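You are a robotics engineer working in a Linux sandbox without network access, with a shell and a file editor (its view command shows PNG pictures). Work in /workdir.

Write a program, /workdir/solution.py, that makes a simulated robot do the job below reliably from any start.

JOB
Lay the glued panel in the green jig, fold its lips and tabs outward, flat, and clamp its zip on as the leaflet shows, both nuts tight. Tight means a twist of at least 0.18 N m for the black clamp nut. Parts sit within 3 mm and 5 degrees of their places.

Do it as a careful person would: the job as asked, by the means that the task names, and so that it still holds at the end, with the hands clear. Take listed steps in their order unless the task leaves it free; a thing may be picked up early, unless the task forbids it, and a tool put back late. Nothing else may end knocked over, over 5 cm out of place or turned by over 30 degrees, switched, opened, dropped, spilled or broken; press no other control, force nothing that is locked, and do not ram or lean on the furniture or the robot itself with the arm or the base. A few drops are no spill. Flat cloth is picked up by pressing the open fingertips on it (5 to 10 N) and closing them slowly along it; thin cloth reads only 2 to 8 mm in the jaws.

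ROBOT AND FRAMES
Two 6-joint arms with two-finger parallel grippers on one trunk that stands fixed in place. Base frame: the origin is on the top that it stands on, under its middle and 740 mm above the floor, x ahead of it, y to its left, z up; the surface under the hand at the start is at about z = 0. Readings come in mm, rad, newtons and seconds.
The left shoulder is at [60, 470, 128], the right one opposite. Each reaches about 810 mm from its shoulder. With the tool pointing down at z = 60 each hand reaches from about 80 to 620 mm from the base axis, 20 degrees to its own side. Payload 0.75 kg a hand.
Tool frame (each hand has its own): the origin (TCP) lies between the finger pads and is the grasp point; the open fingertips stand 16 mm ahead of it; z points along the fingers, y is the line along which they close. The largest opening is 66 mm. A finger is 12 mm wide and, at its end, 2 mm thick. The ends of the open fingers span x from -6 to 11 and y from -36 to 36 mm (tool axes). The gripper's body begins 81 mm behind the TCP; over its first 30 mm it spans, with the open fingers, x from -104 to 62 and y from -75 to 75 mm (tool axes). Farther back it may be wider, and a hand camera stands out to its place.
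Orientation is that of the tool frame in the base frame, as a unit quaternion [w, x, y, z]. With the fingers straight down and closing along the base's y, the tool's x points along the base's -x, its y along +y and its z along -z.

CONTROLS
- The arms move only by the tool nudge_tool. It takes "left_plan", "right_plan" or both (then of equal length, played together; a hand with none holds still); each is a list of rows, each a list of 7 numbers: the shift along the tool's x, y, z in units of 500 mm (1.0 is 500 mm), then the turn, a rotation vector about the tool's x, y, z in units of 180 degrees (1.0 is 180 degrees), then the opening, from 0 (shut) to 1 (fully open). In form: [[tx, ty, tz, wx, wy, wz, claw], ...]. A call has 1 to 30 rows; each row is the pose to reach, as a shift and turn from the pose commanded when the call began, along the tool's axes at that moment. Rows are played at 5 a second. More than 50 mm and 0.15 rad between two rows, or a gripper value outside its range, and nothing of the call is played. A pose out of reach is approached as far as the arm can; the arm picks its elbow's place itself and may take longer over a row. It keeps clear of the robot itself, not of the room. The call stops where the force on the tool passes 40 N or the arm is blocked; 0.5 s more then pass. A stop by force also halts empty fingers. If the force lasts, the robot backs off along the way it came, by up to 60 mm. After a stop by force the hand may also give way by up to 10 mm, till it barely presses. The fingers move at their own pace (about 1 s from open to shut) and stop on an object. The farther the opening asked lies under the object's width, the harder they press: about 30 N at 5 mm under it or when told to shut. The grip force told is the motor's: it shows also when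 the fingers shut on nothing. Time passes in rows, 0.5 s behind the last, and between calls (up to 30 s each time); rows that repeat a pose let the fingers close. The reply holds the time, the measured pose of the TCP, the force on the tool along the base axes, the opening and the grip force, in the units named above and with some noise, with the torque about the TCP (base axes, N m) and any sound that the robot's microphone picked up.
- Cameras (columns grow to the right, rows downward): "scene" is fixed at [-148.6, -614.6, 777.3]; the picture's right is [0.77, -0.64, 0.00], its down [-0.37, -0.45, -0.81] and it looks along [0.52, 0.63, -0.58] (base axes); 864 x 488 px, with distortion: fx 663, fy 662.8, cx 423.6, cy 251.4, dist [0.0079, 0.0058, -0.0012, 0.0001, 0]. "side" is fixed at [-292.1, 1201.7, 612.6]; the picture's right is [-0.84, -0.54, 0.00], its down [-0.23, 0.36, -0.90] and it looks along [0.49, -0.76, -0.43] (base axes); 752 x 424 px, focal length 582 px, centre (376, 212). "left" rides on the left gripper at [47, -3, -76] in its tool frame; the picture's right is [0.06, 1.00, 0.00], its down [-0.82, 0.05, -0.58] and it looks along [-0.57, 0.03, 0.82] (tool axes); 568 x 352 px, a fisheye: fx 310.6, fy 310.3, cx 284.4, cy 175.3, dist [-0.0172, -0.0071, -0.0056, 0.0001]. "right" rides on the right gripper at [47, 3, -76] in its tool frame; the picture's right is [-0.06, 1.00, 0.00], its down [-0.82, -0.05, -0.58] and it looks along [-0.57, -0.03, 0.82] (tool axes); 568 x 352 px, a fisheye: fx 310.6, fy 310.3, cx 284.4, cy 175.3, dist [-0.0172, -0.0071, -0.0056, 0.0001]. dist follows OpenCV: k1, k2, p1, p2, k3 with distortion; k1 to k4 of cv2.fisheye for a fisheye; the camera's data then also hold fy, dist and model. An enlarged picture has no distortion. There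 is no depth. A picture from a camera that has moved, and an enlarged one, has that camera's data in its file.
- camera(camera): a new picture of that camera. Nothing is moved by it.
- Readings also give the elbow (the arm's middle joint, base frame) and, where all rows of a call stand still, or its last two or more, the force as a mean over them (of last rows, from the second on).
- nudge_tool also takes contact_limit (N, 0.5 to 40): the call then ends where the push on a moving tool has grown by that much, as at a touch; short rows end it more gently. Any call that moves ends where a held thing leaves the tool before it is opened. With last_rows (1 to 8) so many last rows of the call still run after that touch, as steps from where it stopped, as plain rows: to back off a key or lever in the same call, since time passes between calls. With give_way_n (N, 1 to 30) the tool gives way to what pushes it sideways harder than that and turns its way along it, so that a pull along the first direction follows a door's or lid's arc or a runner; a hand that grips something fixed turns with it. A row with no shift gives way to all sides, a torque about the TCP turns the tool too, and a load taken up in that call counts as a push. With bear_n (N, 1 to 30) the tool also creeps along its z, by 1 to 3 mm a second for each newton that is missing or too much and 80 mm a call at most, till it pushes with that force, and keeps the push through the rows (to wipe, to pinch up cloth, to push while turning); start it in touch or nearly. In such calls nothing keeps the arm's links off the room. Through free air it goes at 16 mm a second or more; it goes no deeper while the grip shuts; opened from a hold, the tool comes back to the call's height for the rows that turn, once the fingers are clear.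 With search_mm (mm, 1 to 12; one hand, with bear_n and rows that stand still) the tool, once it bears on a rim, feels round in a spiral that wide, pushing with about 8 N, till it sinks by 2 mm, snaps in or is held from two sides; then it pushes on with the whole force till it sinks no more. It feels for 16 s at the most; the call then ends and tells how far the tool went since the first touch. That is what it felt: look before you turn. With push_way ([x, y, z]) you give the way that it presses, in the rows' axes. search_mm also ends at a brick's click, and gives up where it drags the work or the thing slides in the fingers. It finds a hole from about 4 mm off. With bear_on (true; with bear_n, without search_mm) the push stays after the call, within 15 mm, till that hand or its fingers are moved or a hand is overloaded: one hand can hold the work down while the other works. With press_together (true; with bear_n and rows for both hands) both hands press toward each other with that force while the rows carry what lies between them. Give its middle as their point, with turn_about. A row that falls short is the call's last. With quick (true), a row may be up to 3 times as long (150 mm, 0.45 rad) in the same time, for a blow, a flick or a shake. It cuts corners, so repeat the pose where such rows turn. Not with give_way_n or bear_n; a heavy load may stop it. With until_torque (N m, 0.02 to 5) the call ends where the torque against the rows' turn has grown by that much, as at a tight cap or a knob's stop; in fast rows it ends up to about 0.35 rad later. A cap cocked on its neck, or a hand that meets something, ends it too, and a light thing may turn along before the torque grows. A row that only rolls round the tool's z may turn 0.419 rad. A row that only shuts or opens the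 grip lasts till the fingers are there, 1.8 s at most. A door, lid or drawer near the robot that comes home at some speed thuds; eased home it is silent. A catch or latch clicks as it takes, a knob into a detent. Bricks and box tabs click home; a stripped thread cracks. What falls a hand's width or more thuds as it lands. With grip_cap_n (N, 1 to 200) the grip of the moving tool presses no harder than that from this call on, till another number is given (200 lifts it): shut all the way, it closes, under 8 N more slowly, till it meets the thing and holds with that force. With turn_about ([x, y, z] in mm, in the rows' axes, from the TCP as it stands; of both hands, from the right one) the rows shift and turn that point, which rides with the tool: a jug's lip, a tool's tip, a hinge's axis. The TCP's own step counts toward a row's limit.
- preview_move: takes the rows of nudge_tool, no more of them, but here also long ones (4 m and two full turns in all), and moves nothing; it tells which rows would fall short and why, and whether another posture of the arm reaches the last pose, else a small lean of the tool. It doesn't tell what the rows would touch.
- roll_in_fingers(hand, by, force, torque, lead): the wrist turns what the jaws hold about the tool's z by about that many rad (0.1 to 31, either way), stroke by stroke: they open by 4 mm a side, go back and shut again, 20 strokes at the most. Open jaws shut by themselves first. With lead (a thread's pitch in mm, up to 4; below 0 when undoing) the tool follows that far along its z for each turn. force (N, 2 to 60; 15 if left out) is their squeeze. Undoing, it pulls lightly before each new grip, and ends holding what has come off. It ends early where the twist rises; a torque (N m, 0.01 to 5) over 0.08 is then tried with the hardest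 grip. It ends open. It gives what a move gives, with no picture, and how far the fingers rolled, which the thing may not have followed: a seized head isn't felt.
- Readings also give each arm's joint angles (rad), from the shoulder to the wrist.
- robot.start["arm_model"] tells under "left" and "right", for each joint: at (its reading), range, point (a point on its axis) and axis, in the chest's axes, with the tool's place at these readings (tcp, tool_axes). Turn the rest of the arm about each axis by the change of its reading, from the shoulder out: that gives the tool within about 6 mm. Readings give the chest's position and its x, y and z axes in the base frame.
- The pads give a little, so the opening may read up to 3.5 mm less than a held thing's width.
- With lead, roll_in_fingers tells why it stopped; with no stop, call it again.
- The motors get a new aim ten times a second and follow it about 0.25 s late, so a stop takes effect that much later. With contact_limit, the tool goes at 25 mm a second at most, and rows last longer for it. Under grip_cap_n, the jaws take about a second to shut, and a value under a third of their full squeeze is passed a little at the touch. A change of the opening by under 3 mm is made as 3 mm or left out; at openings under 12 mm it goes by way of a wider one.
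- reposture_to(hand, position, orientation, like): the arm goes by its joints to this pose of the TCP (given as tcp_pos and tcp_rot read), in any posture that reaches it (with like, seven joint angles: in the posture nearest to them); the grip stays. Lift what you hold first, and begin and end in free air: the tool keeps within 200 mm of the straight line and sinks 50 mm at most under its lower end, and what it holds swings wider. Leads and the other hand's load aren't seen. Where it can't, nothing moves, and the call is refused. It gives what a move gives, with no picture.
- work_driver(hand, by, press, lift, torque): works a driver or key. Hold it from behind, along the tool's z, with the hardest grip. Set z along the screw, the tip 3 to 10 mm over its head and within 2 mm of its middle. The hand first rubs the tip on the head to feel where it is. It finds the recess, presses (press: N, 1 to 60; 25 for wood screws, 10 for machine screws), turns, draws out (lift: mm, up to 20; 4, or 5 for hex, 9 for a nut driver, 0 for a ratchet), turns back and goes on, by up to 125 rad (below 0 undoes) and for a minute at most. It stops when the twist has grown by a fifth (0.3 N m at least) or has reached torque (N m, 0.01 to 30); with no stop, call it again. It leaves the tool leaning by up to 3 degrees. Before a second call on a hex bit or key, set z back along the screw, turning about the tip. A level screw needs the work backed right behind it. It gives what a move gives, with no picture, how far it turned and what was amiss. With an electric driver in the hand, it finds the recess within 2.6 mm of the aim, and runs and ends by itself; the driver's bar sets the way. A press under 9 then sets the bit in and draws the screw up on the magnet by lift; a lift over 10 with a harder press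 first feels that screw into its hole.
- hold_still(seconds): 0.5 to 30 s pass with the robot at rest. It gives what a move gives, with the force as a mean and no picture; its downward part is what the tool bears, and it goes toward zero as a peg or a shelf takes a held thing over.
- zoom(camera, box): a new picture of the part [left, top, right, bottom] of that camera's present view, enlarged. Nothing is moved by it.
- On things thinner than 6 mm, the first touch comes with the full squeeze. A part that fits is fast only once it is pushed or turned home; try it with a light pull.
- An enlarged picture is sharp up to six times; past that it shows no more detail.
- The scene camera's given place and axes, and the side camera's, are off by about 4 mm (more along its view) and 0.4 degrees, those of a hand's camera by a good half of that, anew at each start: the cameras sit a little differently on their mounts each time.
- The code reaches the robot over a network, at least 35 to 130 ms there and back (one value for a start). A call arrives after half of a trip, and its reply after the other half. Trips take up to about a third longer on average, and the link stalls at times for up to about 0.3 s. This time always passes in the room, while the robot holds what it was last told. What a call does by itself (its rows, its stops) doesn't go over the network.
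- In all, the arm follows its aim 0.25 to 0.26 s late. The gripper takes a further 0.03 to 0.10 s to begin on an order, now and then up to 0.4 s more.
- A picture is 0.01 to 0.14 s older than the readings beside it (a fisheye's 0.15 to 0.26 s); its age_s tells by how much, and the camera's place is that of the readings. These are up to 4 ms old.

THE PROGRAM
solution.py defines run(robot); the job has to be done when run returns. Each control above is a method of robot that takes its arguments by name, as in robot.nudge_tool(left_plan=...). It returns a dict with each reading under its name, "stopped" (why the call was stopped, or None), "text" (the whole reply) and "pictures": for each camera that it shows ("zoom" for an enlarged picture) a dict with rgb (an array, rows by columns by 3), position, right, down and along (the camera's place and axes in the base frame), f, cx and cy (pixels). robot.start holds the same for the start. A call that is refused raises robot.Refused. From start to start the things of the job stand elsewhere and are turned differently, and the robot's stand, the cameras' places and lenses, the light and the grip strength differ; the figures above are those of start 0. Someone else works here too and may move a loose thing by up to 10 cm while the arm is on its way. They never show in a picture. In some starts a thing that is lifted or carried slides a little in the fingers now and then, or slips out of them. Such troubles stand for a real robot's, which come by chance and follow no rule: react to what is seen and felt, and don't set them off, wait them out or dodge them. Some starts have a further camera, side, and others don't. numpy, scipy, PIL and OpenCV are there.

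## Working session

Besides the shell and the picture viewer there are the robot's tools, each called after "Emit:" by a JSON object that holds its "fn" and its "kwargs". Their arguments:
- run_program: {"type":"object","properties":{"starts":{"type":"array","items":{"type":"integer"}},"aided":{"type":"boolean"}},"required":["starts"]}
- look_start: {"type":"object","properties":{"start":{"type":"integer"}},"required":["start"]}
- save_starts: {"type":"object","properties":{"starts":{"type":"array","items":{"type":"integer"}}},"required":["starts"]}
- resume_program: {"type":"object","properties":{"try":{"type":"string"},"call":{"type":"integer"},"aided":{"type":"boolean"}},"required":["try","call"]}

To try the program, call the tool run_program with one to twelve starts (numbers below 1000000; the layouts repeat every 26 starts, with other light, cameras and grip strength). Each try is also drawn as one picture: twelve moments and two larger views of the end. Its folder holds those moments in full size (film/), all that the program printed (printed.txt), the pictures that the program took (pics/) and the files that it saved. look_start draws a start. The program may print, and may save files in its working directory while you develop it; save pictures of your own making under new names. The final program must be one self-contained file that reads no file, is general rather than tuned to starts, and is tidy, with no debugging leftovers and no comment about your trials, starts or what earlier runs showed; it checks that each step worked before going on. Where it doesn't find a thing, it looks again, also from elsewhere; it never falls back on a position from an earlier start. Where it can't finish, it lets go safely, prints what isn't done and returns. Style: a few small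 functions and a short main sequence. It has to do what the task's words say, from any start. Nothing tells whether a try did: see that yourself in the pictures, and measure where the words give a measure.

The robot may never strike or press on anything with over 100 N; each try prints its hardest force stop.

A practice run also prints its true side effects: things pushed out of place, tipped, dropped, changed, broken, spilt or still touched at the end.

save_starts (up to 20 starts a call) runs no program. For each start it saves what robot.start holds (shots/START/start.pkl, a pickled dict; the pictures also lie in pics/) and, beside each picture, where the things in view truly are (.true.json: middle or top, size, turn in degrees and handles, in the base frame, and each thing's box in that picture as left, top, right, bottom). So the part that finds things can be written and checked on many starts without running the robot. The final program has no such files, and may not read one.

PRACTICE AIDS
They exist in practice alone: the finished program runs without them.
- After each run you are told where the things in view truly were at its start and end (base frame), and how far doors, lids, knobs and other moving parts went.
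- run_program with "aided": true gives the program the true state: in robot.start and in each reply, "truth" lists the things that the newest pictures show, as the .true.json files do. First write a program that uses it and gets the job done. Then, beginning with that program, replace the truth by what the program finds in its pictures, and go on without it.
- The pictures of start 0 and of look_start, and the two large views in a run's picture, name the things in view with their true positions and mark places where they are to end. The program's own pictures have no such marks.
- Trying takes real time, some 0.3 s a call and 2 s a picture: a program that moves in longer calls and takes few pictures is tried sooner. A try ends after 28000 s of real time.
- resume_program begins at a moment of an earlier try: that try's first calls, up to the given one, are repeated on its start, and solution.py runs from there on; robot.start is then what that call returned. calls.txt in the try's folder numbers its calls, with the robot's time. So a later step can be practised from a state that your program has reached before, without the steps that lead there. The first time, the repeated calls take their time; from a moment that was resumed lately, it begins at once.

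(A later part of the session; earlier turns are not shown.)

View /workdir/v/slips.jpg

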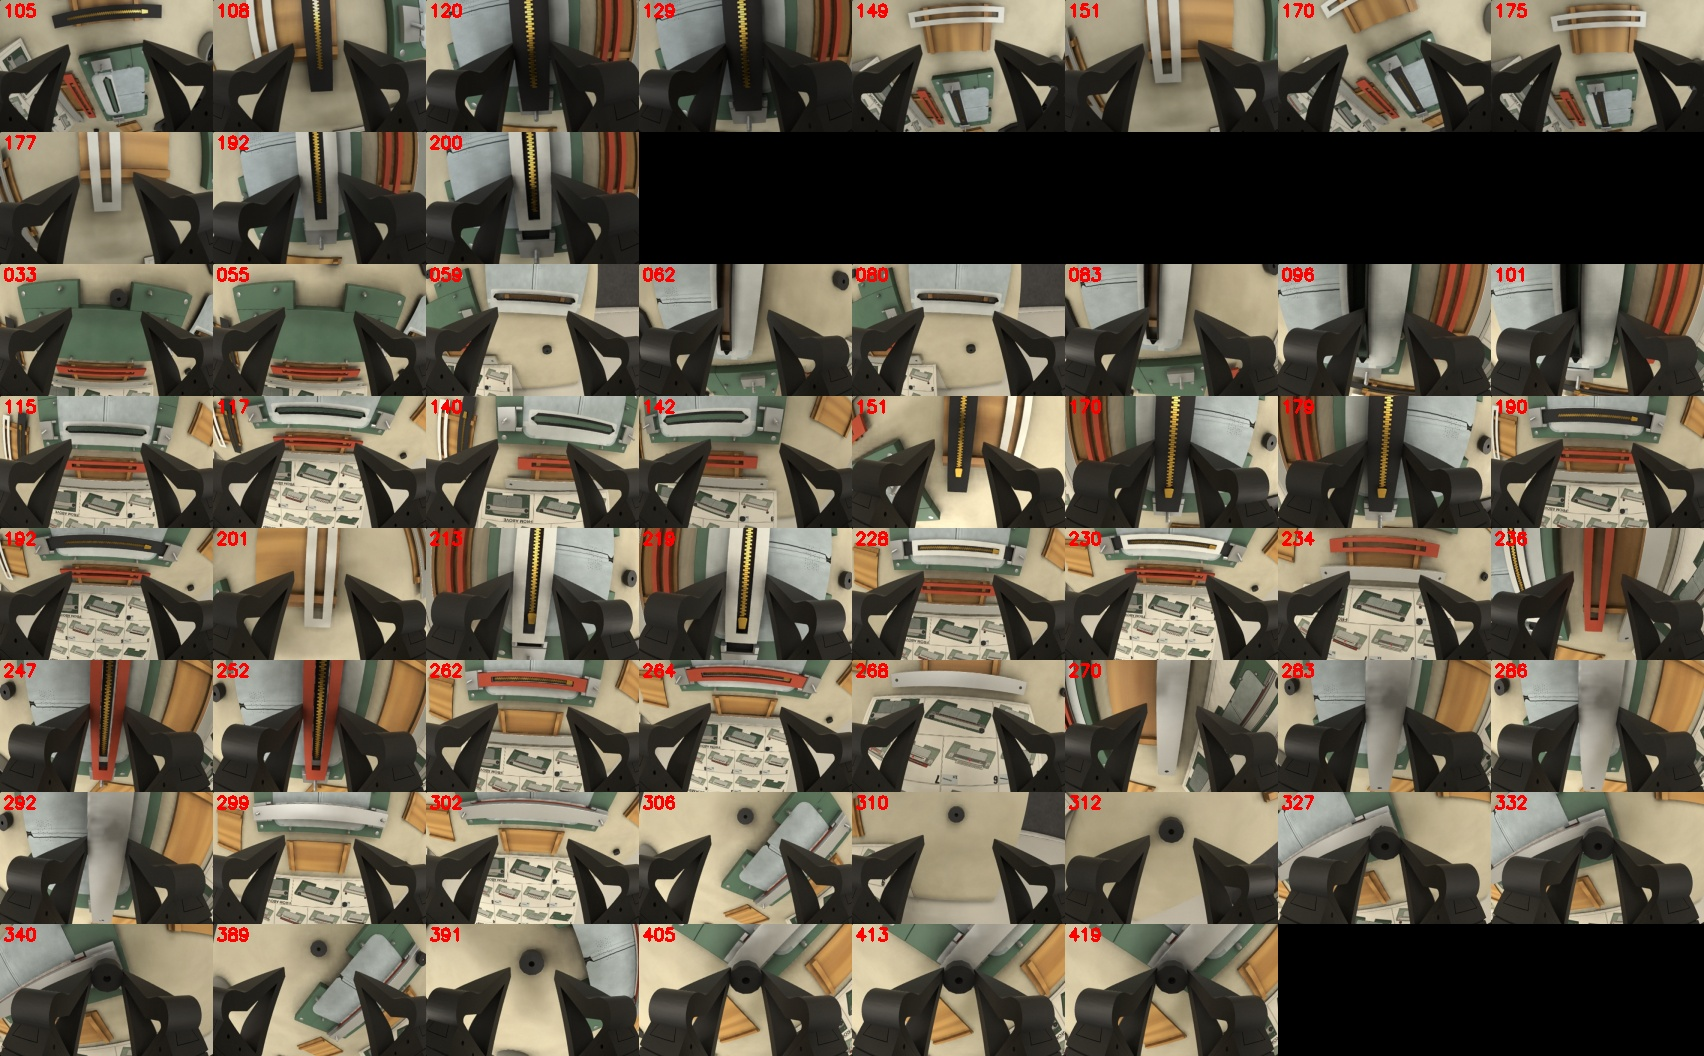

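Emit:
{"fn": "run_program", "kwargs": {"starts": [1040,1041,1042,1043,1044,1045,1046,1047,1048,1049], "aided": false}}

```text
start 1040: the program ran to its end; ended at 777 s after 443 calls; force stops 0; side effects: none; picture: runs/091_start1040/film.png
truly, at the start (base frame, mm): glued purse panel middle [341.0, 488.0, 15.0], turned -89.0 degrees; black zip middle [383.0, -82.0, 17.0], turned -19.0 degrees; white stiffener frame middle [362.0, -144.0, 15.0], turned -19.0 degrees; red press pad middle [438.0, 169.0, 17.0], turned -92.0 degrees; press bar middle [502.0, 168.0, 18.0], turned -92.0 degrees; black clamp nut middle [187.0, 311.0, 8.0], turned 86.0 degrees; black clamp nut middle [575.0, 447.0, 8.0], turned 150.0 degrees; letter r type middle [388.0, -461.0, 20.0], turned 90.0 degrees; letter m type middle [442.0, -483.0, 20.0], turned -90.0 degrees; letter e type middle [388.0, -417.0, 20.0], turned -90.0 degrees; letter t type middle [442.0, -439.0, 20.0], turned -90.0 degrees; type board middle [415.0, -505.0, 5.0], turned -90.0 degrees; leaflet middle [609.0, -505.0, 133.0], turned -90.0 degrees; slotted plate middle [370.0, -315.0, 17.0], turned 0.0 degrees; lower window lip middle [365.0, 489.0, 19.0], turned to 68.0 degrees (shut 0.0, open 110.0); upper window lip middle [378.0, 489.0, 19.0], turned to 68.0 degrees (shut 0.0, open 110.0)
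truly, at the end (base frame, mm): glued purse panel middle [305.0, 164.0, 21.0], turned -90.0 degrees; black zip middle [335.0, 166.0, 25.0], turned -90.0 degrees; white stiffener frame middle [335.0, 165.0, 24.0], turned -90.0 degrees; red press pad middle [335.0, 165.0, 28.0], turned -90.0 degrees; press bar middle [335.0, 164.0, 36.0], turned -90.0 degrees; black clamp nut middle [335.0, 30.0, 47.0], turned -62.0 degrees; black clamp nut middle [336.0, 300.0, 47.0], turned -38.0 degrees; panel rest middle [341.0, 488.0, 7.0], turned -89.0 degrees; letter r type middle [388.0, -461.0, 20.0], turned 90.0 degrees; letter e type middle [388.0, -417.0, 20.0], turned -90.0 degrees; type board middle [415.0, -505.0, 5.0], turned -90.0 degrees; letter m type middle [442.0, -483.0, 20.0], turned -90.0 degrees; letter t type middle [442.0, -439.0, 20.0], turned -90.0 degrees; slotted plate middle [370.0, -315.0, 17.0], turned 0.0 degrees; plate rest middle [370.0, -315.0, 7.0], turned -90.0 degrees; leaflet middle [609.0, -505.0, 133.0], turned -90.0 degrees
truly, parts that move: lower window lip turns from 0 (shut) to 110 (open) degrees: 68 at the start, -0 to 68 on the way, -0 at the end; upper window lip turns from 0 (shut) to 110 (open) degrees: 68 at the start, -0 to 68 on the way, -0 at the end; second end tab turns from 0 (shut) to 110 (open) degrees: 68 at the start, -0 to 68 on the way, -0 at the end; first end tab turns from 0 (shut) to 110 (open) degrees: 68 at the start, -0 to 68 on the way, -0 at the end
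The zip is clamped and both nuts are tight.

start 1041: the program ran to its end; ended at 847 s after 458 calls; force stops 0; side effects: none; picture: runs/091_start1041/film.png
truly, at the start (base frame, mm): glued purse panel middle [335.0, 416.0, 15.0], turned -88.0 degrees; black zip middle [317.0, -147.0, 17.0], turned 34.0 degrees; white stiffener frame middle [354.0, -202.0, 15.0], turned 34.0 degrees; red press pad middle [439.0, 149.0, 17.0], turned -91.0 degrees; press bar middle [503.0, 148.0, 18.0], turned -91.0 degrees; black clamp nut middle [133.0, 341.0, 8.0], turned 90.0 degrees; black clamp nut middle [582.0, 374.0, 8.0], turned -56.0 degrees; zip rest middle [335.0, -174.0, 7.0], turned -56.0 degrees; lower window lip middle [359.0, 417.0, 19.0], turned to 68.0 degrees (shut 0.0, open 110.0); upper window lip middle [372.0, 417.0, 19.0], turned to 68.0 degrees (shut 0.0, open 110.0); panel rest middle [335.0, 416.0, 7.0], turned -88.0 degrees; bar rest middle [471.0, 148.0, 7.0], turned -91.0 degrees; first end tab middle [362.0, 503.0, 18.0], turned to 68.0 degrees (shut 0.0, open 110.0); leaflet middle [634.0, 115.0, 133.0], turned -90.0 degrees; slotted plate middle [370.0, -365.0, 17.0], turned 0.0 degrees; plate rest middle [370.0, -365.0, 7.0], turned -90.0 degrees
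truly, at the end (base frame, mm): glued purse panel middle [305.0, 114.0, 21.0], turned -90.0 degrees; black zip middle [335.0, 115.0, 25.0], turned -90.0 degrees; white stiffener frame middle [335.0, 116.0, 24.0], turned 90.0 degrees; red press pad middle [335.0, 115.0, 28.0], turned -90.0 degrees; press bar middle [335.0, 115.0, 36.0], turned -90.0 degrees; black clamp nut middle [336.0, -20.0, 47.0], turned 166.0 degrees; black clamp nut middle [335.0, 250.0, 47.0], turned 128.0 degrees; letter e type middle [388.0, -467.0, 20.0], turned -90.0 degrees; letter r type middle [388.0, -511.0, 20.0], turned 90.0 degrees; panel rest middle [335.0, 416.0, 7.0], turned -88.0 degrees; slotted plate middle [370.0, -365.0, 17.0], turned 0.0 degrees; plate rest middle [370.0, -365.0, 7.0], turned -90.0 degrees; letter t type middle [442.0, -489.0, 20.0], turned -90.0 degrees; letter m type middle [442.0, -533.0, 20.0], turned -90.0 degrees; type board middle [415.0, -555.0, 5.0], turned -90.0 degrees; leaflet middle [609.0, -555.0, 133.0], turned -90.0 degrees
truly, parts that move: lower window lip turns from 0 (shut) to 110 (open) degrees: 68 at the start, -0 to 68 on the way, -0 at the end; upper window lip turns from 0 (shut) to 110 (open) degrees: 68 at the start, -0 to 68 on the way, -0 at the end; first end tab turns from 0 (shut) to 110 (open) degrees: 68 at the start, -0 to 68 on the way, -0 at the end; second end tab turns from 0 (shut) to 110 (open) degrees: 68 at the start, -0 to 68 on the way, -0 at the end
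The zip is clamped and both nuts are tight.

start 1042: the program ran to its end; ended at 737 s after 429 calls; force stops 0; side effects: none; picture: runs/091_start1042/film.png
truly, at the start (base frame, mm): glued purse panel middle [298.0, 412.0, 15.0], turned -76.0 degrees; black zip middle [300.0, -128.0, 17.0], turned -7.0 degrees; white stiffener frame middle [292.0, -194.0, 15.0], turned -7.0 degrees; red press pad middle [438.0, 115.0, 17.0], turned -90.0 degrees; press bar middle [502.0, 115.0, 18.0], turned -90.0 degrees; black clamp nut middle [482.0, 475.0, 8.0], turned 19.0 degrees; black clamp nut middle [471.0, 389.0, 8.0], turned 16.0 degrees; lower window lip middle [321.0, 418.0, 19.0], turned to 68.0 degrees (shut 0.0, open 110.0); upper window lip middle [334.0, 421.0, 19.0], turned to 68.0 degrees (shut 0.0, open 110.0); panel rest middle [298.0, 412.0, 7.0], turned -76.0 degrees; zip rest middle [296.0, -161.0, 7.0], turned -97.0 degrees; first end tab middle [306.0, 503.0, 18.0], turned to 68.0 degrees (shut 0.0, open 110.0); bar rest middle [470.0, 115.0, 7.0], turned -90.0 degrees; leaflet middle [633.0, 70.0, 133.0], turned -90.0 degrees; slotted plate middle [370.0, -365.0, 17.0], turned 0.0 degrees; plate rest middle [370.0, -365.0, 7.0], turned -90.0 degrees
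truly, at the end (base frame, mm): glued purse panel middle [304.0, 115.0, 21.0], turned -90.0 degrees; black zip middle [335.0, 115.0, 25.0], turned -90.0 degrees; white stiffener frame middle [335.0, 115.0, 24.0], turned -90.0 degrees; red press pad middle [336.0, 114.0, 28.0], turned -90.0 degrees; press bar middle [335.0, 115.0, 36.0], turned -90.0 degrees; black clamp nut middle [336.0, 250.0, 47.0], turned -66.0 degrees; black clamp nut middle [336.0, -20.0, 47.0], turned 63.0 degrees; panel rest middle [298.0, 412.0, 7.0], turned -76.0 degrees; letter e type middle [388.0, -467.0, 20.0], turned -90.0 degrees; letter r type middle [388.0, -511.0, 20.0], turned 90.0 degrees; slotted plate middle [370.0, -365.0, 17.0], turned 0.0 degrees; letter t type middle [442.0, -489.0, 20.0], turned -90.0 degrees; plate rest middle [370.0, -365.0, 7.0], turned -90.0 degrees; letter m type middle [442.0, -533.0, 20.0], turned -90.0 degrees; type board middle [415.0, -555.0, 5.0], turned -90.0 degrees; leaflet middle [609.0, -555.0, 133.0], turned -90.0 degrees
truly, parts that move: lower window lip turns from 0 (shut) to 110 (open) degrees: 68 at the start, -0 to 68 on the way, -0 at the end; upper window lip turns from 0 (shut) to 110 (open) degrees: 68 at the start, -0 to 68 on the way, -0 at the end; first end tab turns from 0 (shut) to 110 (open) degrees: 68 at the start, -0 to 68 on the way, -0 at the end; second end tab turns from 0 (shut) to 110 (open) degrees: 68 at the start, -0 to 68 on the way, -0 at the end
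The zip is clamped and both nuts are tight.

start 1043: the program ran to its end; ended at 698 s after 405 calls; force stops 0; side effects: none; picture: runs/091_start1043/film.png
truly, at the start (base frame, mm): glued purse panel middle [319.0, 402.0, 15.0], turned -91.0 degrees; black zip middle [223.0, -78.0, 17.0], turned -23.0 degrees; white stiffener frame middle [197.0, -139.0, 15.0], turned -23.0 degrees; red press pad middle [428.0, 98.0, 17.0], turned -91.0 degrees; press bar middle [492.0, 97.0, 18.0], turned -91.0 degrees; black clamp nut middle [426.0, 416.0, 8.0], turned 67.0 degrees; black clamp nut middle [444.0, 296.0, 8.0], turned 142.0 degrees; zip rest middle [210.0, -108.0, 7.0], turned -113.0 degrees; upper window lip middle [357.0, 401.0, 19.0], turned to 68.0 degrees (shut 0.0, open 110.0); lower window lip middle [343.0, 402.0, 19.0], turned to 68.0 degrees (shut 0.0, open 110.0); first end tab middle [351.0, 487.0, 18.0], turned to 68.0 degrees (shut 0.0, open 110.0); panel rest middle [319.0, 402.0, 7.0], turned -91.0 degrees; bar rest middle [460.0, 98.0, 7.0], turned -91.0 degrees; leaflet middle [634.0, 149.0, 133.0], turned -88.0 degrees; slotted plate middle [370.0, -365.0, 17.0], turned 0.0 degrees; plate rest middle [370.0, -365.0, 7.0], turned -90.0 degrees
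truly, at the end (base frame, mm): glued purse panel middle [305.0, 115.0, 21.0], turned -90.0 degrees; black zip middle [335.0, 114.0, 25.0], turned -90.0 degrees; white stiffener frame middle [335.0, 116.0, 24.0], turned -90.0 degrees; red press pad middle [335.0, 114.0, 28.0], turned -90.0 degrees; press bar middle [335.0, 115.0, 36.0], turned -90.0 degrees; black clamp nut middle [335.0, 250.0, 47.0], turned -47.0 degrees; black clamp nut middle [336.0, -20.0, 47.0], turned 14.0 degrees; letter e type middle [388.0, -467.0, 20.0], turned -90.0 degrees; letter r type middle [388.0, -511.0, 20.0], turned 90.0 degrees; panel rest middle [319.0, 402.0, 7.0], turned -91.0 degrees; slotted plate middle [370.0, -365.0, 17.0], turned 0.0 degrees; plate rest middle [370.0, -365.0, 7.0], turned -90.0 degrees; letter t type middle [442.0, -489.0, 20.0], turned -90.0 degrees; letter m type middle [442.0, -533.0, 20.0], turned -90.0 degrees; type board middle [415.0, -555.0, 5.0], turned -90.0 degrees; leaflet middle [609.0, -555.0, 133.0], turned -90.0 degrees
truly, parts that move: upper window lip turns from 0 (shut) to 110 (open) degrees: 68 at the start, -0 to 68 on the way, -0 at the end; lower window lip turns from 0 (shut) to 110 (open) degrees: 68 at the start, -0 to 68 on the way, -0 at the end; first end tab turns from 0 (shut) to 110 (open) degrees: 68 at the start, -0 to 68 on the way, -0 at the end; second end tab turns from 0 (shut) to 110 (open) degrees: 68 at the start, -0 to 68 on the way, -0 at the end
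The zip is clamped and both nuts are tight.

start 1044: the program ran to its end; ended at 881 s after 485 calls; force stops 0; side effects: none; picture: runs/091_start1044/film.png
truly, at the start (base frame, mm): glued purse panel middle [232.0, 416.0, 15.0], turned -99.0 degrees; black zip middle [355.0, -118.0, 17.0], turned -20.0 degrees; white stiffener frame middle [332.0, -179.0, 15.0], turned -20.0 degrees; red press pad middle [438.0, 115.0, 17.0], turned -90.0 degrees; press bar middle [502.0, 115.0, 18.0], turned -90.0 degrees; black clamp nut middle [439.0, 270.0, 8.0], turned 130.0 degrees; black clamp nut middle [502.0, 337.0, 8.0], turned -74.0 degrees; zip rest middle [343.0, -148.0, 7.0], turned -110.0 degrees; second end tab middle [250.0, 326.0, 18.0], turned to 68.0 degrees (shut 0.0, open 110.0); upper window lip middle [269.0, 410.0, 19.0], turned to 68.0 degrees (shut 0.0, open 110.0); lower window lip middle [256.0, 412.0, 19.0], turned to 68.0 degrees (shut 0.0, open 110.0); bar rest middle [470.0, 115.0, 7.0], turned -90.0 degrees; panel rest middle [232.0, 416.0, 7.0], turned -99.0 degrees; first end tab middle [276.0, 496.0, 18.0], turned to 68.0 degrees (shut 0.0, open 110.0); leaflet middle [641.0, 98.0, 133.0], turned -89.0 degrees; slotted plate middle [370.0, -365.0, 17.0], turned 0.0 degrees
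truly, at the end (base frame, mm): glued purse panel middle [305.0, 115.0, 21.0], turned -90.0 degrees; black zip middle [336.0, 114.0, 25.0], turned -90.0 degrees; white stiffener frame middle [336.0, 115.0, 24.0], turned -90.0 degrees; red press pad middle [336.0, 114.0, 28.0], turned -90.0 degrees; press bar middle [335.0, 114.0, 36.0], turned -90.0 degrees; black clamp nut middle [336.0, 250.0, 47.0], turned 1.0 degrees; black clamp nut middle [336.0, -20.0, 47.0], turned 83.0 degrees; letter e type middle [388.0, -467.0, 20.0], turned -90.0 degrees; letter r type middle [388.0, -511.0, 20.0], turned 90.0 degrees; panel rest middle [233.0, 416.0, 7.0], turned -99.0 degrees; slotted plate middle [370.0, -365.0, 17.0], turned 0.0 degrees; plate rest middle [370.0, -365.0, 7.0], turned -90.0 degrees; letter t type middle [442.0, -489.0, 20.0], turned -90.0 degrees; letter m type middle [442.0, -533.0, 20.0], turned -90.0 degrees; type board middle [415.0, -555.0, 5.0], turned -90.0 degrees; leaflet middle [609.0, -555.0, 133.0], turned -90.0 degrees
truly, parts that move: second end tab turns from 0 (shut) to 110 (open) degrees: 68 at the start, -0 to 68 on the way, -0 at the end; upper window lip turns from 0 (shut) to 110 (open) degrees: 68 at the start, -0 to 68 on the way, -0 at the end; lower window lip turns from 0 (shut) to 110 (open) degrees: 68 at the start, -0 to 68 on the way, -0 at the end; first end tab turns from 0 (shut) to 110 (open) degrees: 68 at the start, -0 to 68 on the way, -0 at the end
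Trying again: the left hand was stopped: stopped in row 4 (left hand): the held thing left the tool; the commanded pose is now the measured one
Trying again: the left hand was stopped: stopped in row 4 (left hand): the held thing left the tool; the commanded pose is now the measured one
Trying again: the left hand was stopped: stopped in row 7 (left hand): the held thing left the tool; the commanded pose is now the measured one
The zip is clamped and both nuts are tight.

start 1045: the program ran to its end; ended at 745 s after 404 calls; force stops 0; side effects: none; picture: runs/091_start1045/film.png
truly, at the start (base frame, mm): glued purse panel middle [342.0, 429.0, 15.0], turned -94.0 degrees; black zip middle [313.0, -144.0, 17.0], turned 21.0 degrees; white stiffener frame middle [336.0, -205.0, 15.0], turned 21.0 degrees; red press pad middle [438.0, 115.0, 17.0], turned -90.0 degrees; press bar middle [502.0, 115.0, 18.0], turned -90.0 degrees; black clamp nut middle [460.0, 392.0, 8.0], turned -108.0 degrees; black clamp nut middle [464.0, 472.0, 8.0], turned 59.0 degrees; letter e type middle [388.0, -467.0, 20.0], turned -90.0 degrees; letter r type middle [388.0, -511.0, 20.0], turned 90.0 degrees; letter t type middle [442.0, -489.0, 20.0], turned -90.0 degrees; letter m type middle [442.0, -533.0, 20.0], turned -90.0 degrees; slotted plate middle [370.0, -365.0, 17.0], turned 0.0 degrees; type board middle [415.0, -555.0, 5.0], turned -90.0 degrees; plate rest middle [370.0, -365.0, 7.0], turned -90.0 degrees; leaflet middle [609.0, -555.0, 133.0], turned -90.0 degrees; zip rest middle [324.0, -174.0, 7.0], turned -69.0 degrees
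truly, at the end (base frame, mm): glued purse panel middle [304.0, 115.0, 21.0], turned -90.0 degrees; black zip middle [335.0, 114.0, 25.0], turned -90.0 degrees; white stiffener frame middle [335.0, 115.0, 24.0], turned 90.0 degrees; red press pad middle [335.0, 115.0, 28.0], turned -90.0 degrees; press bar middle [336.0, 116.0, 36.0], turned -90.0 degrees; black clamp nut middle [335.0, -20.0, 47.0], turned -153.0 degrees; black clamp nut middle [335.0, 250.0, 47.0], turned -62.0 degrees; letter e type middle [388.0, -467.0, 20.0], turned -90.0 degrees; panel rest middle [342.0, 429.0, 7.0], turned -94.0 degrees; letter r type middle [388.0, -511.0, 20.0], turned 90.0 degrees; slotted plate middle [370.0, -365.0, 17.0], turned 0.0 degrees; plate rest middle [370.0, -365.0, 7.0], turned -90.0 degrees; letter t type middle [442.0, -489.0, 20.0], turned -90.0 degrees; letter m type middle [442.0, -533.0, 20.0], turned -90.0 degrees; type board middle [415.0, -555.0, 5.0], turned -90.0 degrees; leaflet middle [609.0, -555.0, 133.0], turned -90.0 degrees
truly, parts that move: lower window lip turns from 0 (shut) to 110 (open) degrees: 68 at the start, -0 to 68 on the way, -0 at the end; upper window lip turns from 0 (shut) to 110 (open) degrees: 68 at the start, -0 to 68 on the way, -0 at the end; second end tab turns from 0 (shut) to 110 (open) degrees: 68 at the start, -0 to 68 on the way, -0 at the end; first end tab turns from 0 (shut) to 110 (open) degrees: 68 at the start, -0 to 68 on the way, -0 at the end
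The zip is clamped and both nuts are tight.

start 1046: the program ran to its end; ended at 864 s after 462 calls; force stops 0; side effects: none; picture: runs/091_start1046/film.png
truly, at the start (base frame, mm): glued purse panel middle [276.0, 423.0, 15.0], turned -104.0 degrees; black zip middle [324.0, -134.0, 17.0], turned 25.0 degrees; white stiffener frame middle [351.0, -194.0, 15.0], turned 25.0 degrees; red press pad middle [438.0, 115.0, 17.0], turned -90.0 degrees; press bar middle [502.0, 115.0, 18.0], turned -90.0 degrees; black clamp nut middle [444.0, 322.0, 8.0], turned -79.0 degrees; black clamp nut middle [447.0, 408.0, 8.0], turned 74.0 degrees; letter e type middle [388.0, -467.0, 20.0], turned -90.0 degrees; letter r type middle [388.0, -511.0, 20.0], turned 90.0 degrees; letter t type middle [442.0, -489.0, 20.0], turned -90.0 degrees; letter m type middle [442.0, -533.0, 20.0], turned -90.0 degrees; slotted plate middle [370.0, -365.0, 17.0], turned 0.0 degrees; type board middle [415.0, -555.0, 5.0], turned -90.0 degrees; plate rest middle [370.0, -365.0, 7.0], turned -90.0 degrees; upper window lip middle [312.0, 414.0, 19.0], turned to 68.0 degrees (shut 0.0, open 110.0); leaflet middle [609.0, -555.0, 133.0], turned -90.0 degrees
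truly, at the end (base frame, mm): glued purse panel middle [305.0, 114.0, 21.0], turned -90.0 degrees; black zip middle [335.0, 114.0, 25.0], turned -90.0 degrees; white stiffener frame middle [336.0, 116.0, 24.0], turned 91.0 degrees; red press pad middle [335.0, 115.0, 28.0], turned -90.0 degrees; press bar middle [335.0, 116.0, 36.0], turned -90.0 degrees; black clamp nut middle [336.0, 250.0, 47.0], turned -16.0 degrees; black clamp nut middle [336.0, -20.0, 47.0], turned -58.0 degrees; letter e type middle [388.0, -467.0, 20.0], turned -90.0 degrees; panel rest middle [276.0, 423.0, 7.0], turned -104.0 degrees; letter r type middle [388.0, -511.0, 20.0], turned 90.0 degrees; slotted plate middle [370.0, -365.0, 17.0], turned 0.0 degrees; plate rest middle [370.0, -365.0, 7.0], turned -90.0 degrees; letter t type middle [442.0, -489.0, 20.0], turned -90.0 degrees; letter m type middle [442.0, -533.0, 20.0], turned -90.0 degrees; type board middle [415.0, -555.0, 5.0], turned -90.0 degrees; leaflet middle [609.0, -555.0, 133.0], turned -90.0 degrees
truly, parts that move: upper window lip turns from 0 (shut) to 110 (open) degrees: 68 at the start, -0 to 68 on the way, -0 at the end; lower window lip turns from 0 (shut) to 110 (open) degrees: 68 at the start, -0 to 68 on the way, -0 at the end; second end tab turns from 0 (shut) to 110 (open) degrees: 68 at the start, -0 to 68 on the way, -0 at the end; first end tab turns from 0 (shut) to 110 (open) degrees: 68 at the start, -0 to 68 on the way, -0 at the end
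Trying again: the left hand was stopped: stopped in row 16 (left hand): the held thing left the tool; the commanded pose is now the measured one
Trying again: the nut is no longer where it was
The zip is clamped and both nuts are tight.

start 1047: the program ran to its end; ended at 847 s after 511 calls; force stops 0; side effects: none; picture: runs/091_start1047/film.png
truly, at the start (base frame, mm): glued purse panel middle [244.0, 433.0, 15.0], turned -91.0 degrees; black zip middle [224.0, -87.0, 17.0], turned -9.0 degrees; white stiffener frame middle [214.0, -152.0, 15.0], turned -9.0 degrees; red press pad middle [438.0, 115.0, 17.0], turned -90.0 degrees; press bar middle [502.0, 115.0, 18.0], turned -90.0 degrees; black clamp nut middle [433.0, 462.0, 8.0], turned 174.0 degrees; black clamp nut middle [416.0, 315.0, 8.0], turned -116.0 degrees; letter e type middle [388.0, -467.0, 20.0], turned -90.0 degrees; letter r type middle [388.0, -511.0, 20.0], turned 90.0 degrees; letter t type middle [442.0, -489.0, 20.0], turned -90.0 degrees; letter m type middle [442.0, -533.0, 20.0], turned -90.0 degrees; slotted plate middle [370.0, -365.0, 17.0], turned 0.0 degrees; type board middle [415.0, -555.0, 5.0], turned -90.0 degrees; plate rest middle [370.0, -365.0, 7.0], turned -90.0 degrees; leaflet middle [609.0, -555.0, 133.0], turned -90.0 degrees; lower window lip middle [268.0, 432.0, 19.0], turned to 68.0 degrees (shut 0.0, open 110.0)
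truly, at the end (base frame, mm): glued purse panel middle [305.0, 114.0, 21.0], turned -90.0 degrees; black zip middle [335.0, 114.0, 25.0], turned -90.0 degrees; white stiffener frame middle [335.0, 115.0, 24.0], turned -90.0 degrees; red press pad middle [336.0, 114.0, 28.0], turned -90.0 degrees; press bar middle [335.0, 115.0, 36.0], turned -90.0 degrees; black clamp nut middle [336.0, 250.0, 47.0], turned 47.0 degrees; black clamp nut middle [336.0, -20.0, 47.0], turned -65.0 degrees; panel rest middle [244.0, 433.0, 7.0], turned -91.0 degrees; letter e type middle [388.0, -467.0, 20.0], turned -90.0 degrees; letter r type middle [388.0, -511.0, 20.0], turned 90.0 degrees; slotted plate middle [370.0, -365.0, 17.0], turned 0.0 degrees; letter t type middle [442.0, -489.0, 20.0], turned -90.0 degrees; plate rest middle [370.0, -365.0, 7.0], turned -90.0 degrees; letter m type middle [442.0, -533.0, 20.0], turned -90.0 degrees; type board middle [415.0, -555.0, 5.0], turned -90.0 degrees; leaflet middle [609.0, -555.0, 133.0], turned -90.0 degrees
truly, parts that move: lower window lip turns from 0 (shut) to 110 (open) degrees: 68 at the start, -0 to 68 on the way, -0 at the end; upper window lip turns from 0 (shut) to 110 (open) degrees: 68 at the start, -0 to 68 on the way, -0 at the end; second end tab turns from 0 (shut) to 110 (open) degrees: 68 at the start, -0 to 68 on the way, -0 at the end; first end tab turns from 0 (shut) to 110 (open) degrees: 68 at the start, -0 to 68 on the way, -0 at the end
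Trying again: the nut is no longer where it was
The zip is clamped and both nuts are tight.

start 1048: the program ran to its end; ended at 925 s after 493 calls; force stops 0; side effects: none; picture: runs/091_start1048/film.png
truly, at the start (base frame, mm): glued purse panel middle [287.0, 515.0, 15.0], turned -101.0 degrees; black zip middle [397.0, -34.0, 17.0], turned -19.0 degrees; white stiffener frame middle [375.0, -96.0, 15.0], turned -19.0 degrees; red press pad middle [438.0, 215.0, 17.0], turned -90.0 degrees; press bar middle [502.0, 215.0, 18.0], turned -90.0 degrees; black clamp nut middle [479.0, 526.0, 8.0], turned 110.0 degrees; black clamp nut middle [248.0, 236.0, 8.0], turned -157.0 degrees; letter m type middle [442.0, -433.0, 20.0], turned -90.0 degrees; letter r type middle [388.0, -411.0, 20.0], turned 90.0 degrees; type board middle [415.0, -455.0, 5.0], turned -90.0 degrees; letter t type middle [442.0, -389.0, 20.0], turned -90.0 degrees; letter e type middle [388.0, -367.0, 20.0], turned -90.0 degrees; leaflet middle [609.0, -455.0, 133.0], turned -90.0 degrees; slotted plate middle [370.0, -265.0, 17.0], turned 0.0 degrees; plate rest middle [370.0, -265.0, 7.0], turned -90.0 degrees; lower window lip middle [311.0, 511.0, 19.0], turned to 68.0 degrees (shut 0.0, open 110.0)
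truly, at the end (base frame, mm): glued purse panel middle [304.0, 214.0, 21.0], turned -90.0 degrees; black zip middle [335.0, 216.0, 25.0], turned -90.0 degrees; white stiffener frame middle [335.0, 215.0, 24.0], turned 90.0 degrees; red press pad middle [336.0, 214.0, 28.0], turned -90.0 degrees; press bar middle [336.0, 214.0, 36.0], turned -90.0 degrees; black clamp nut middle [335.0, 80.0, 47.0], turned -19.0 degrees; black clamp nut middle [335.0, 350.0, 47.0], turned -106.0 degrees; panel rest middle [287.0, 515.0, 7.0], turned -101.0 degrees; letter r type middle [388.0, -411.0, 20.0], turned 90.0 degrees; letter e type middle [388.0, -367.0, 20.0], turned -90.0 degrees; type board middle [415.0, -455.0, 5.0], turned -90.0 degrees; letter m type middle [442.0, -433.0, 20.0], turned -90.0 degrees; letter t type middle [442.0, -389.0, 20.0], turned -90.0 degrees; slotted plate middle [370.0, -265.0, 17.0], turned 0.0 degrees; plate rest middle [370.0, -265.0, 7.0], turned -90.0 degrees; lower window lip middle [327.0, 214.0, 22.0], turned to -0.0 degrees (shut 0.0, open 110.0)
truly, parts that move: lower window lip turns from 0 (shut) to 110 (open) degrees: 68 at the start, -0 to 68 on the way, -0 at the end; upper window lip turns from 0 (shut) to 110 (open) degrees: 68 at the start, -0 to 68 on the way, -0 at the end; second end tab turns from 0 (shut) to 110 (open) degrees: 68 at the start, -0 to 68 on the way, 0 at the end; first end tab turns from 0 (shut) to 110 (open) degrees: 68 at the start, -0 to 68 on the way, -0 at the end
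Trying again: the left hand was stopped: stopped in row 7 (left hand): the held thing left the tool; the commanded pose is now the measured one
The zip is clamped and both nuts are tight.

start 1049: the program ran to its end; ended at 784 s after 429 calls; force stops 0; side effects: none; picture: runs/091_start1049/film.png
truly, at the start (base frame, mm): glued purse panel middle [311.0, 412.0, 15.0], turned -90.0 degrees; black zip middle [287.0, -105.0, 17.0], turned -15.0 degrees; white stiffener frame middle [270.0, -169.0, 15.0], turned -15.0 degrees; red press pad middle [430.0, 105.0, 17.0], turned -92.0 degrees; press bar middle [494.0, 103.0, 18.0], turned -92.0 degrees; black clamp nut middle [470.0, 441.0, 8.0], turned -74.0 degrees; black clamp nut middle [102.0, 273.0, 8.0], turned 130.0 degrees; letter e type middle [388.0, -467.0, 20.0], turned -90.0 degrees; letter r type middle [388.0, -511.0, 20.0], turned 90.0 degrees; letter t type middle [442.0, -489.0, 20.0], turned -90.0 degrees; letter m type middle [442.0, -533.0, 20.0], turned -90.0 degrees; slotted plate middle [370.0, -365.0, 17.0], turned 0.0 degrees; type board middle [415.0, -555.0, 5.0], turned -90.0 degrees; plate rest middle [370.0, -365.0, 7.0], turned -90.0 degrees; leaflet middle [609.0, -555.0, 133.0], turned -90.0 degrees; lower window lip middle [335.0, 413.0, 19.0], turned to 68.0 degrees (shut 0.0, open 110.0)
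truly, at the end (base frame, mm): glued purse panel middle [306.0, 115.0, 21.0], turned -90.0 degrees; black zip middle [336.0, 114.0, 25.0], turned -90.0 degrees; white stiffener frame middle [336.0, 115.0, 24.0], turned -90.0 degrees; red press pad middle [336.0, 114.0, 28.0], turned -90.0 degrees; press bar middle [335.0, 115.0, 36.0], turned -90.0 degrees; black clamp nut middle [335.0, 250.0, 47.0], turned -173.0 degrees; black clamp nut middle [335.0, -20.0, 47.0], turned 126.0 degrees; panel rest middle [311.0, 412.0, 7.0], turned -90.0 degrees; letter e type middle [388.0, -467.0, 20.0], turned -90.0 degrees; letter r type middle [388.0, -511.0, 20.0], turned 90.0 degrees; slotted plate middle [370.0, -365.0, 17.0], turned 0.0 degrees; plate rest middle [370.0, -365.0, 7.0], turned -90.0 degrees; letter t type middle [442.0, -489.0, 20.0], turned -90.0 degrees; letter m type middle [442.0, -533.0, 20.0], turned -90.0 degrees; type board middle [415.0, -555.0, 5.0], turned -90.0 degrees; leaflet middle [609.0, -555.0, 133.0], turned -90.0 degrees
truly, parts that move: lower window lip turns from 0 (shut) to 110 (open) degrees: 68 at the start, -0 to 68 on the way, -0 at the end; upper window lip turns from 0 (shut) to 110 (open) degrees: 68 at the start, -0 to 68 on the way, -0 at the end; second end tab turns from 0 (shut) to 110 (open) degrees: 68 at the start, -0 to 68 on the way, -0 at the end; first end tab turns from 0 (shut) to 110 (open) degrees: 68 at the start, -0 to 68 on the way, -0 at the end
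The zip is clamped and both nuts are tight.
```

```bash
cd /workdir && cmp solution.py bak/final_086.py && echo final-in-place; python3 - <<'E'
import glob,numpy as np,cv2
rows=[]
for d in ('runs/091_start1044','runs/091_start1046','runs/091_start1048'):
    fs=sorted(glob.glob(d+'/pics/*_left.png'))[6:]
    ims=[]
    for f in fs:
        im=cv2.resize(cv2.imread(f),(160,99),interpolation=cv2.INTER_AREA); cv2.putText(im,f.split('/')[-1][:3],(3,14),0,.5,(0,0,255),2); ims.append(im)
    while len(ims)%12: ims.append(np.zeros_like(ims[0]))
    rows+= [np.hstack(ims[k:k+12]) for k in range(0,len(ims),12)]+[np.full((10,1920,3),255,np.uint8)]
cv2.imwrite('v/slips2.jpg',np.vstack(rows))
E
```

```text
final-in-place
```

View /workdir/v/slips2.jpg

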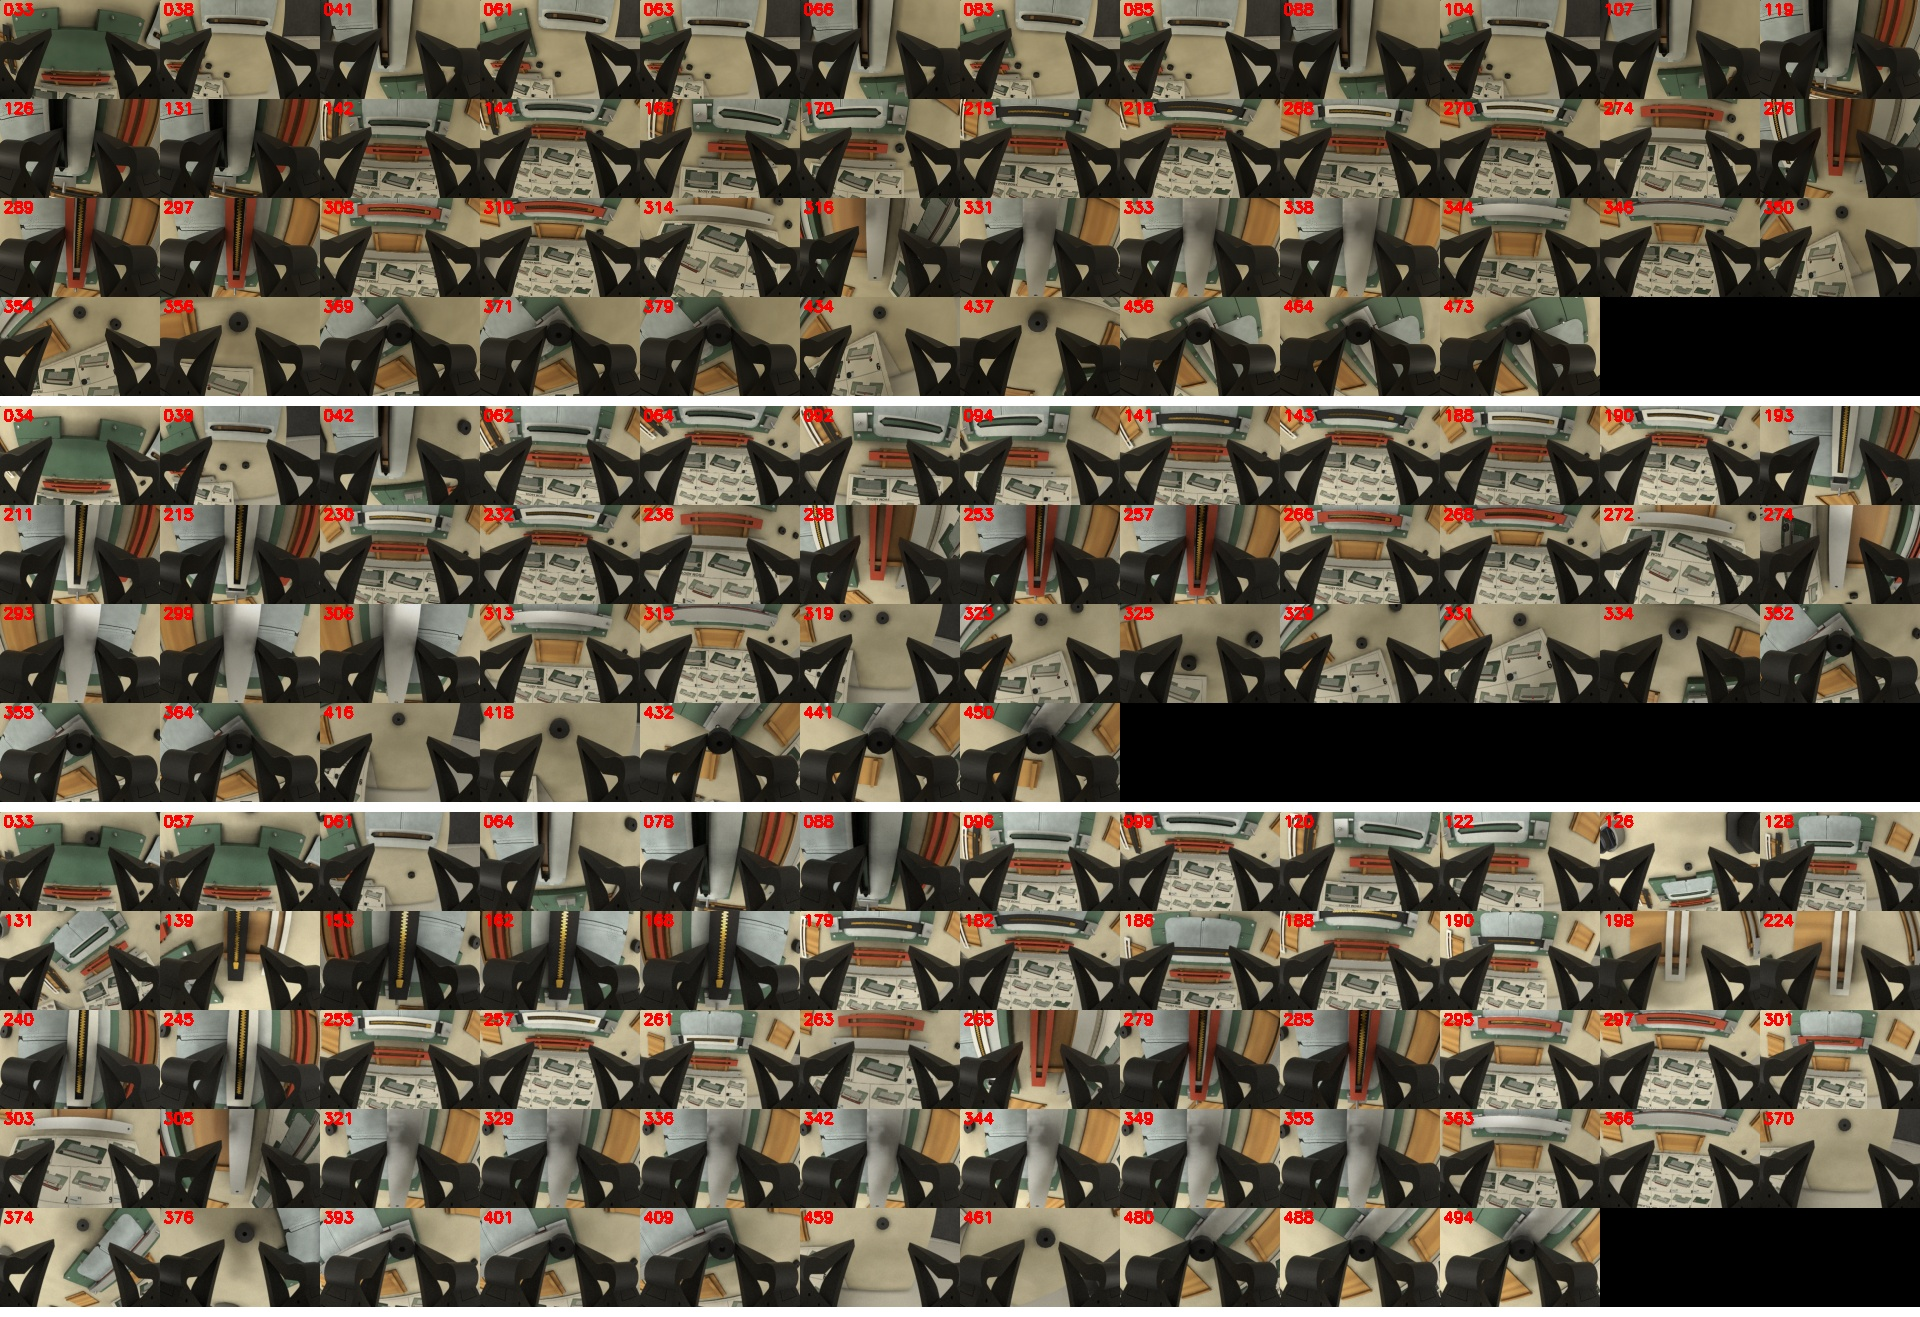

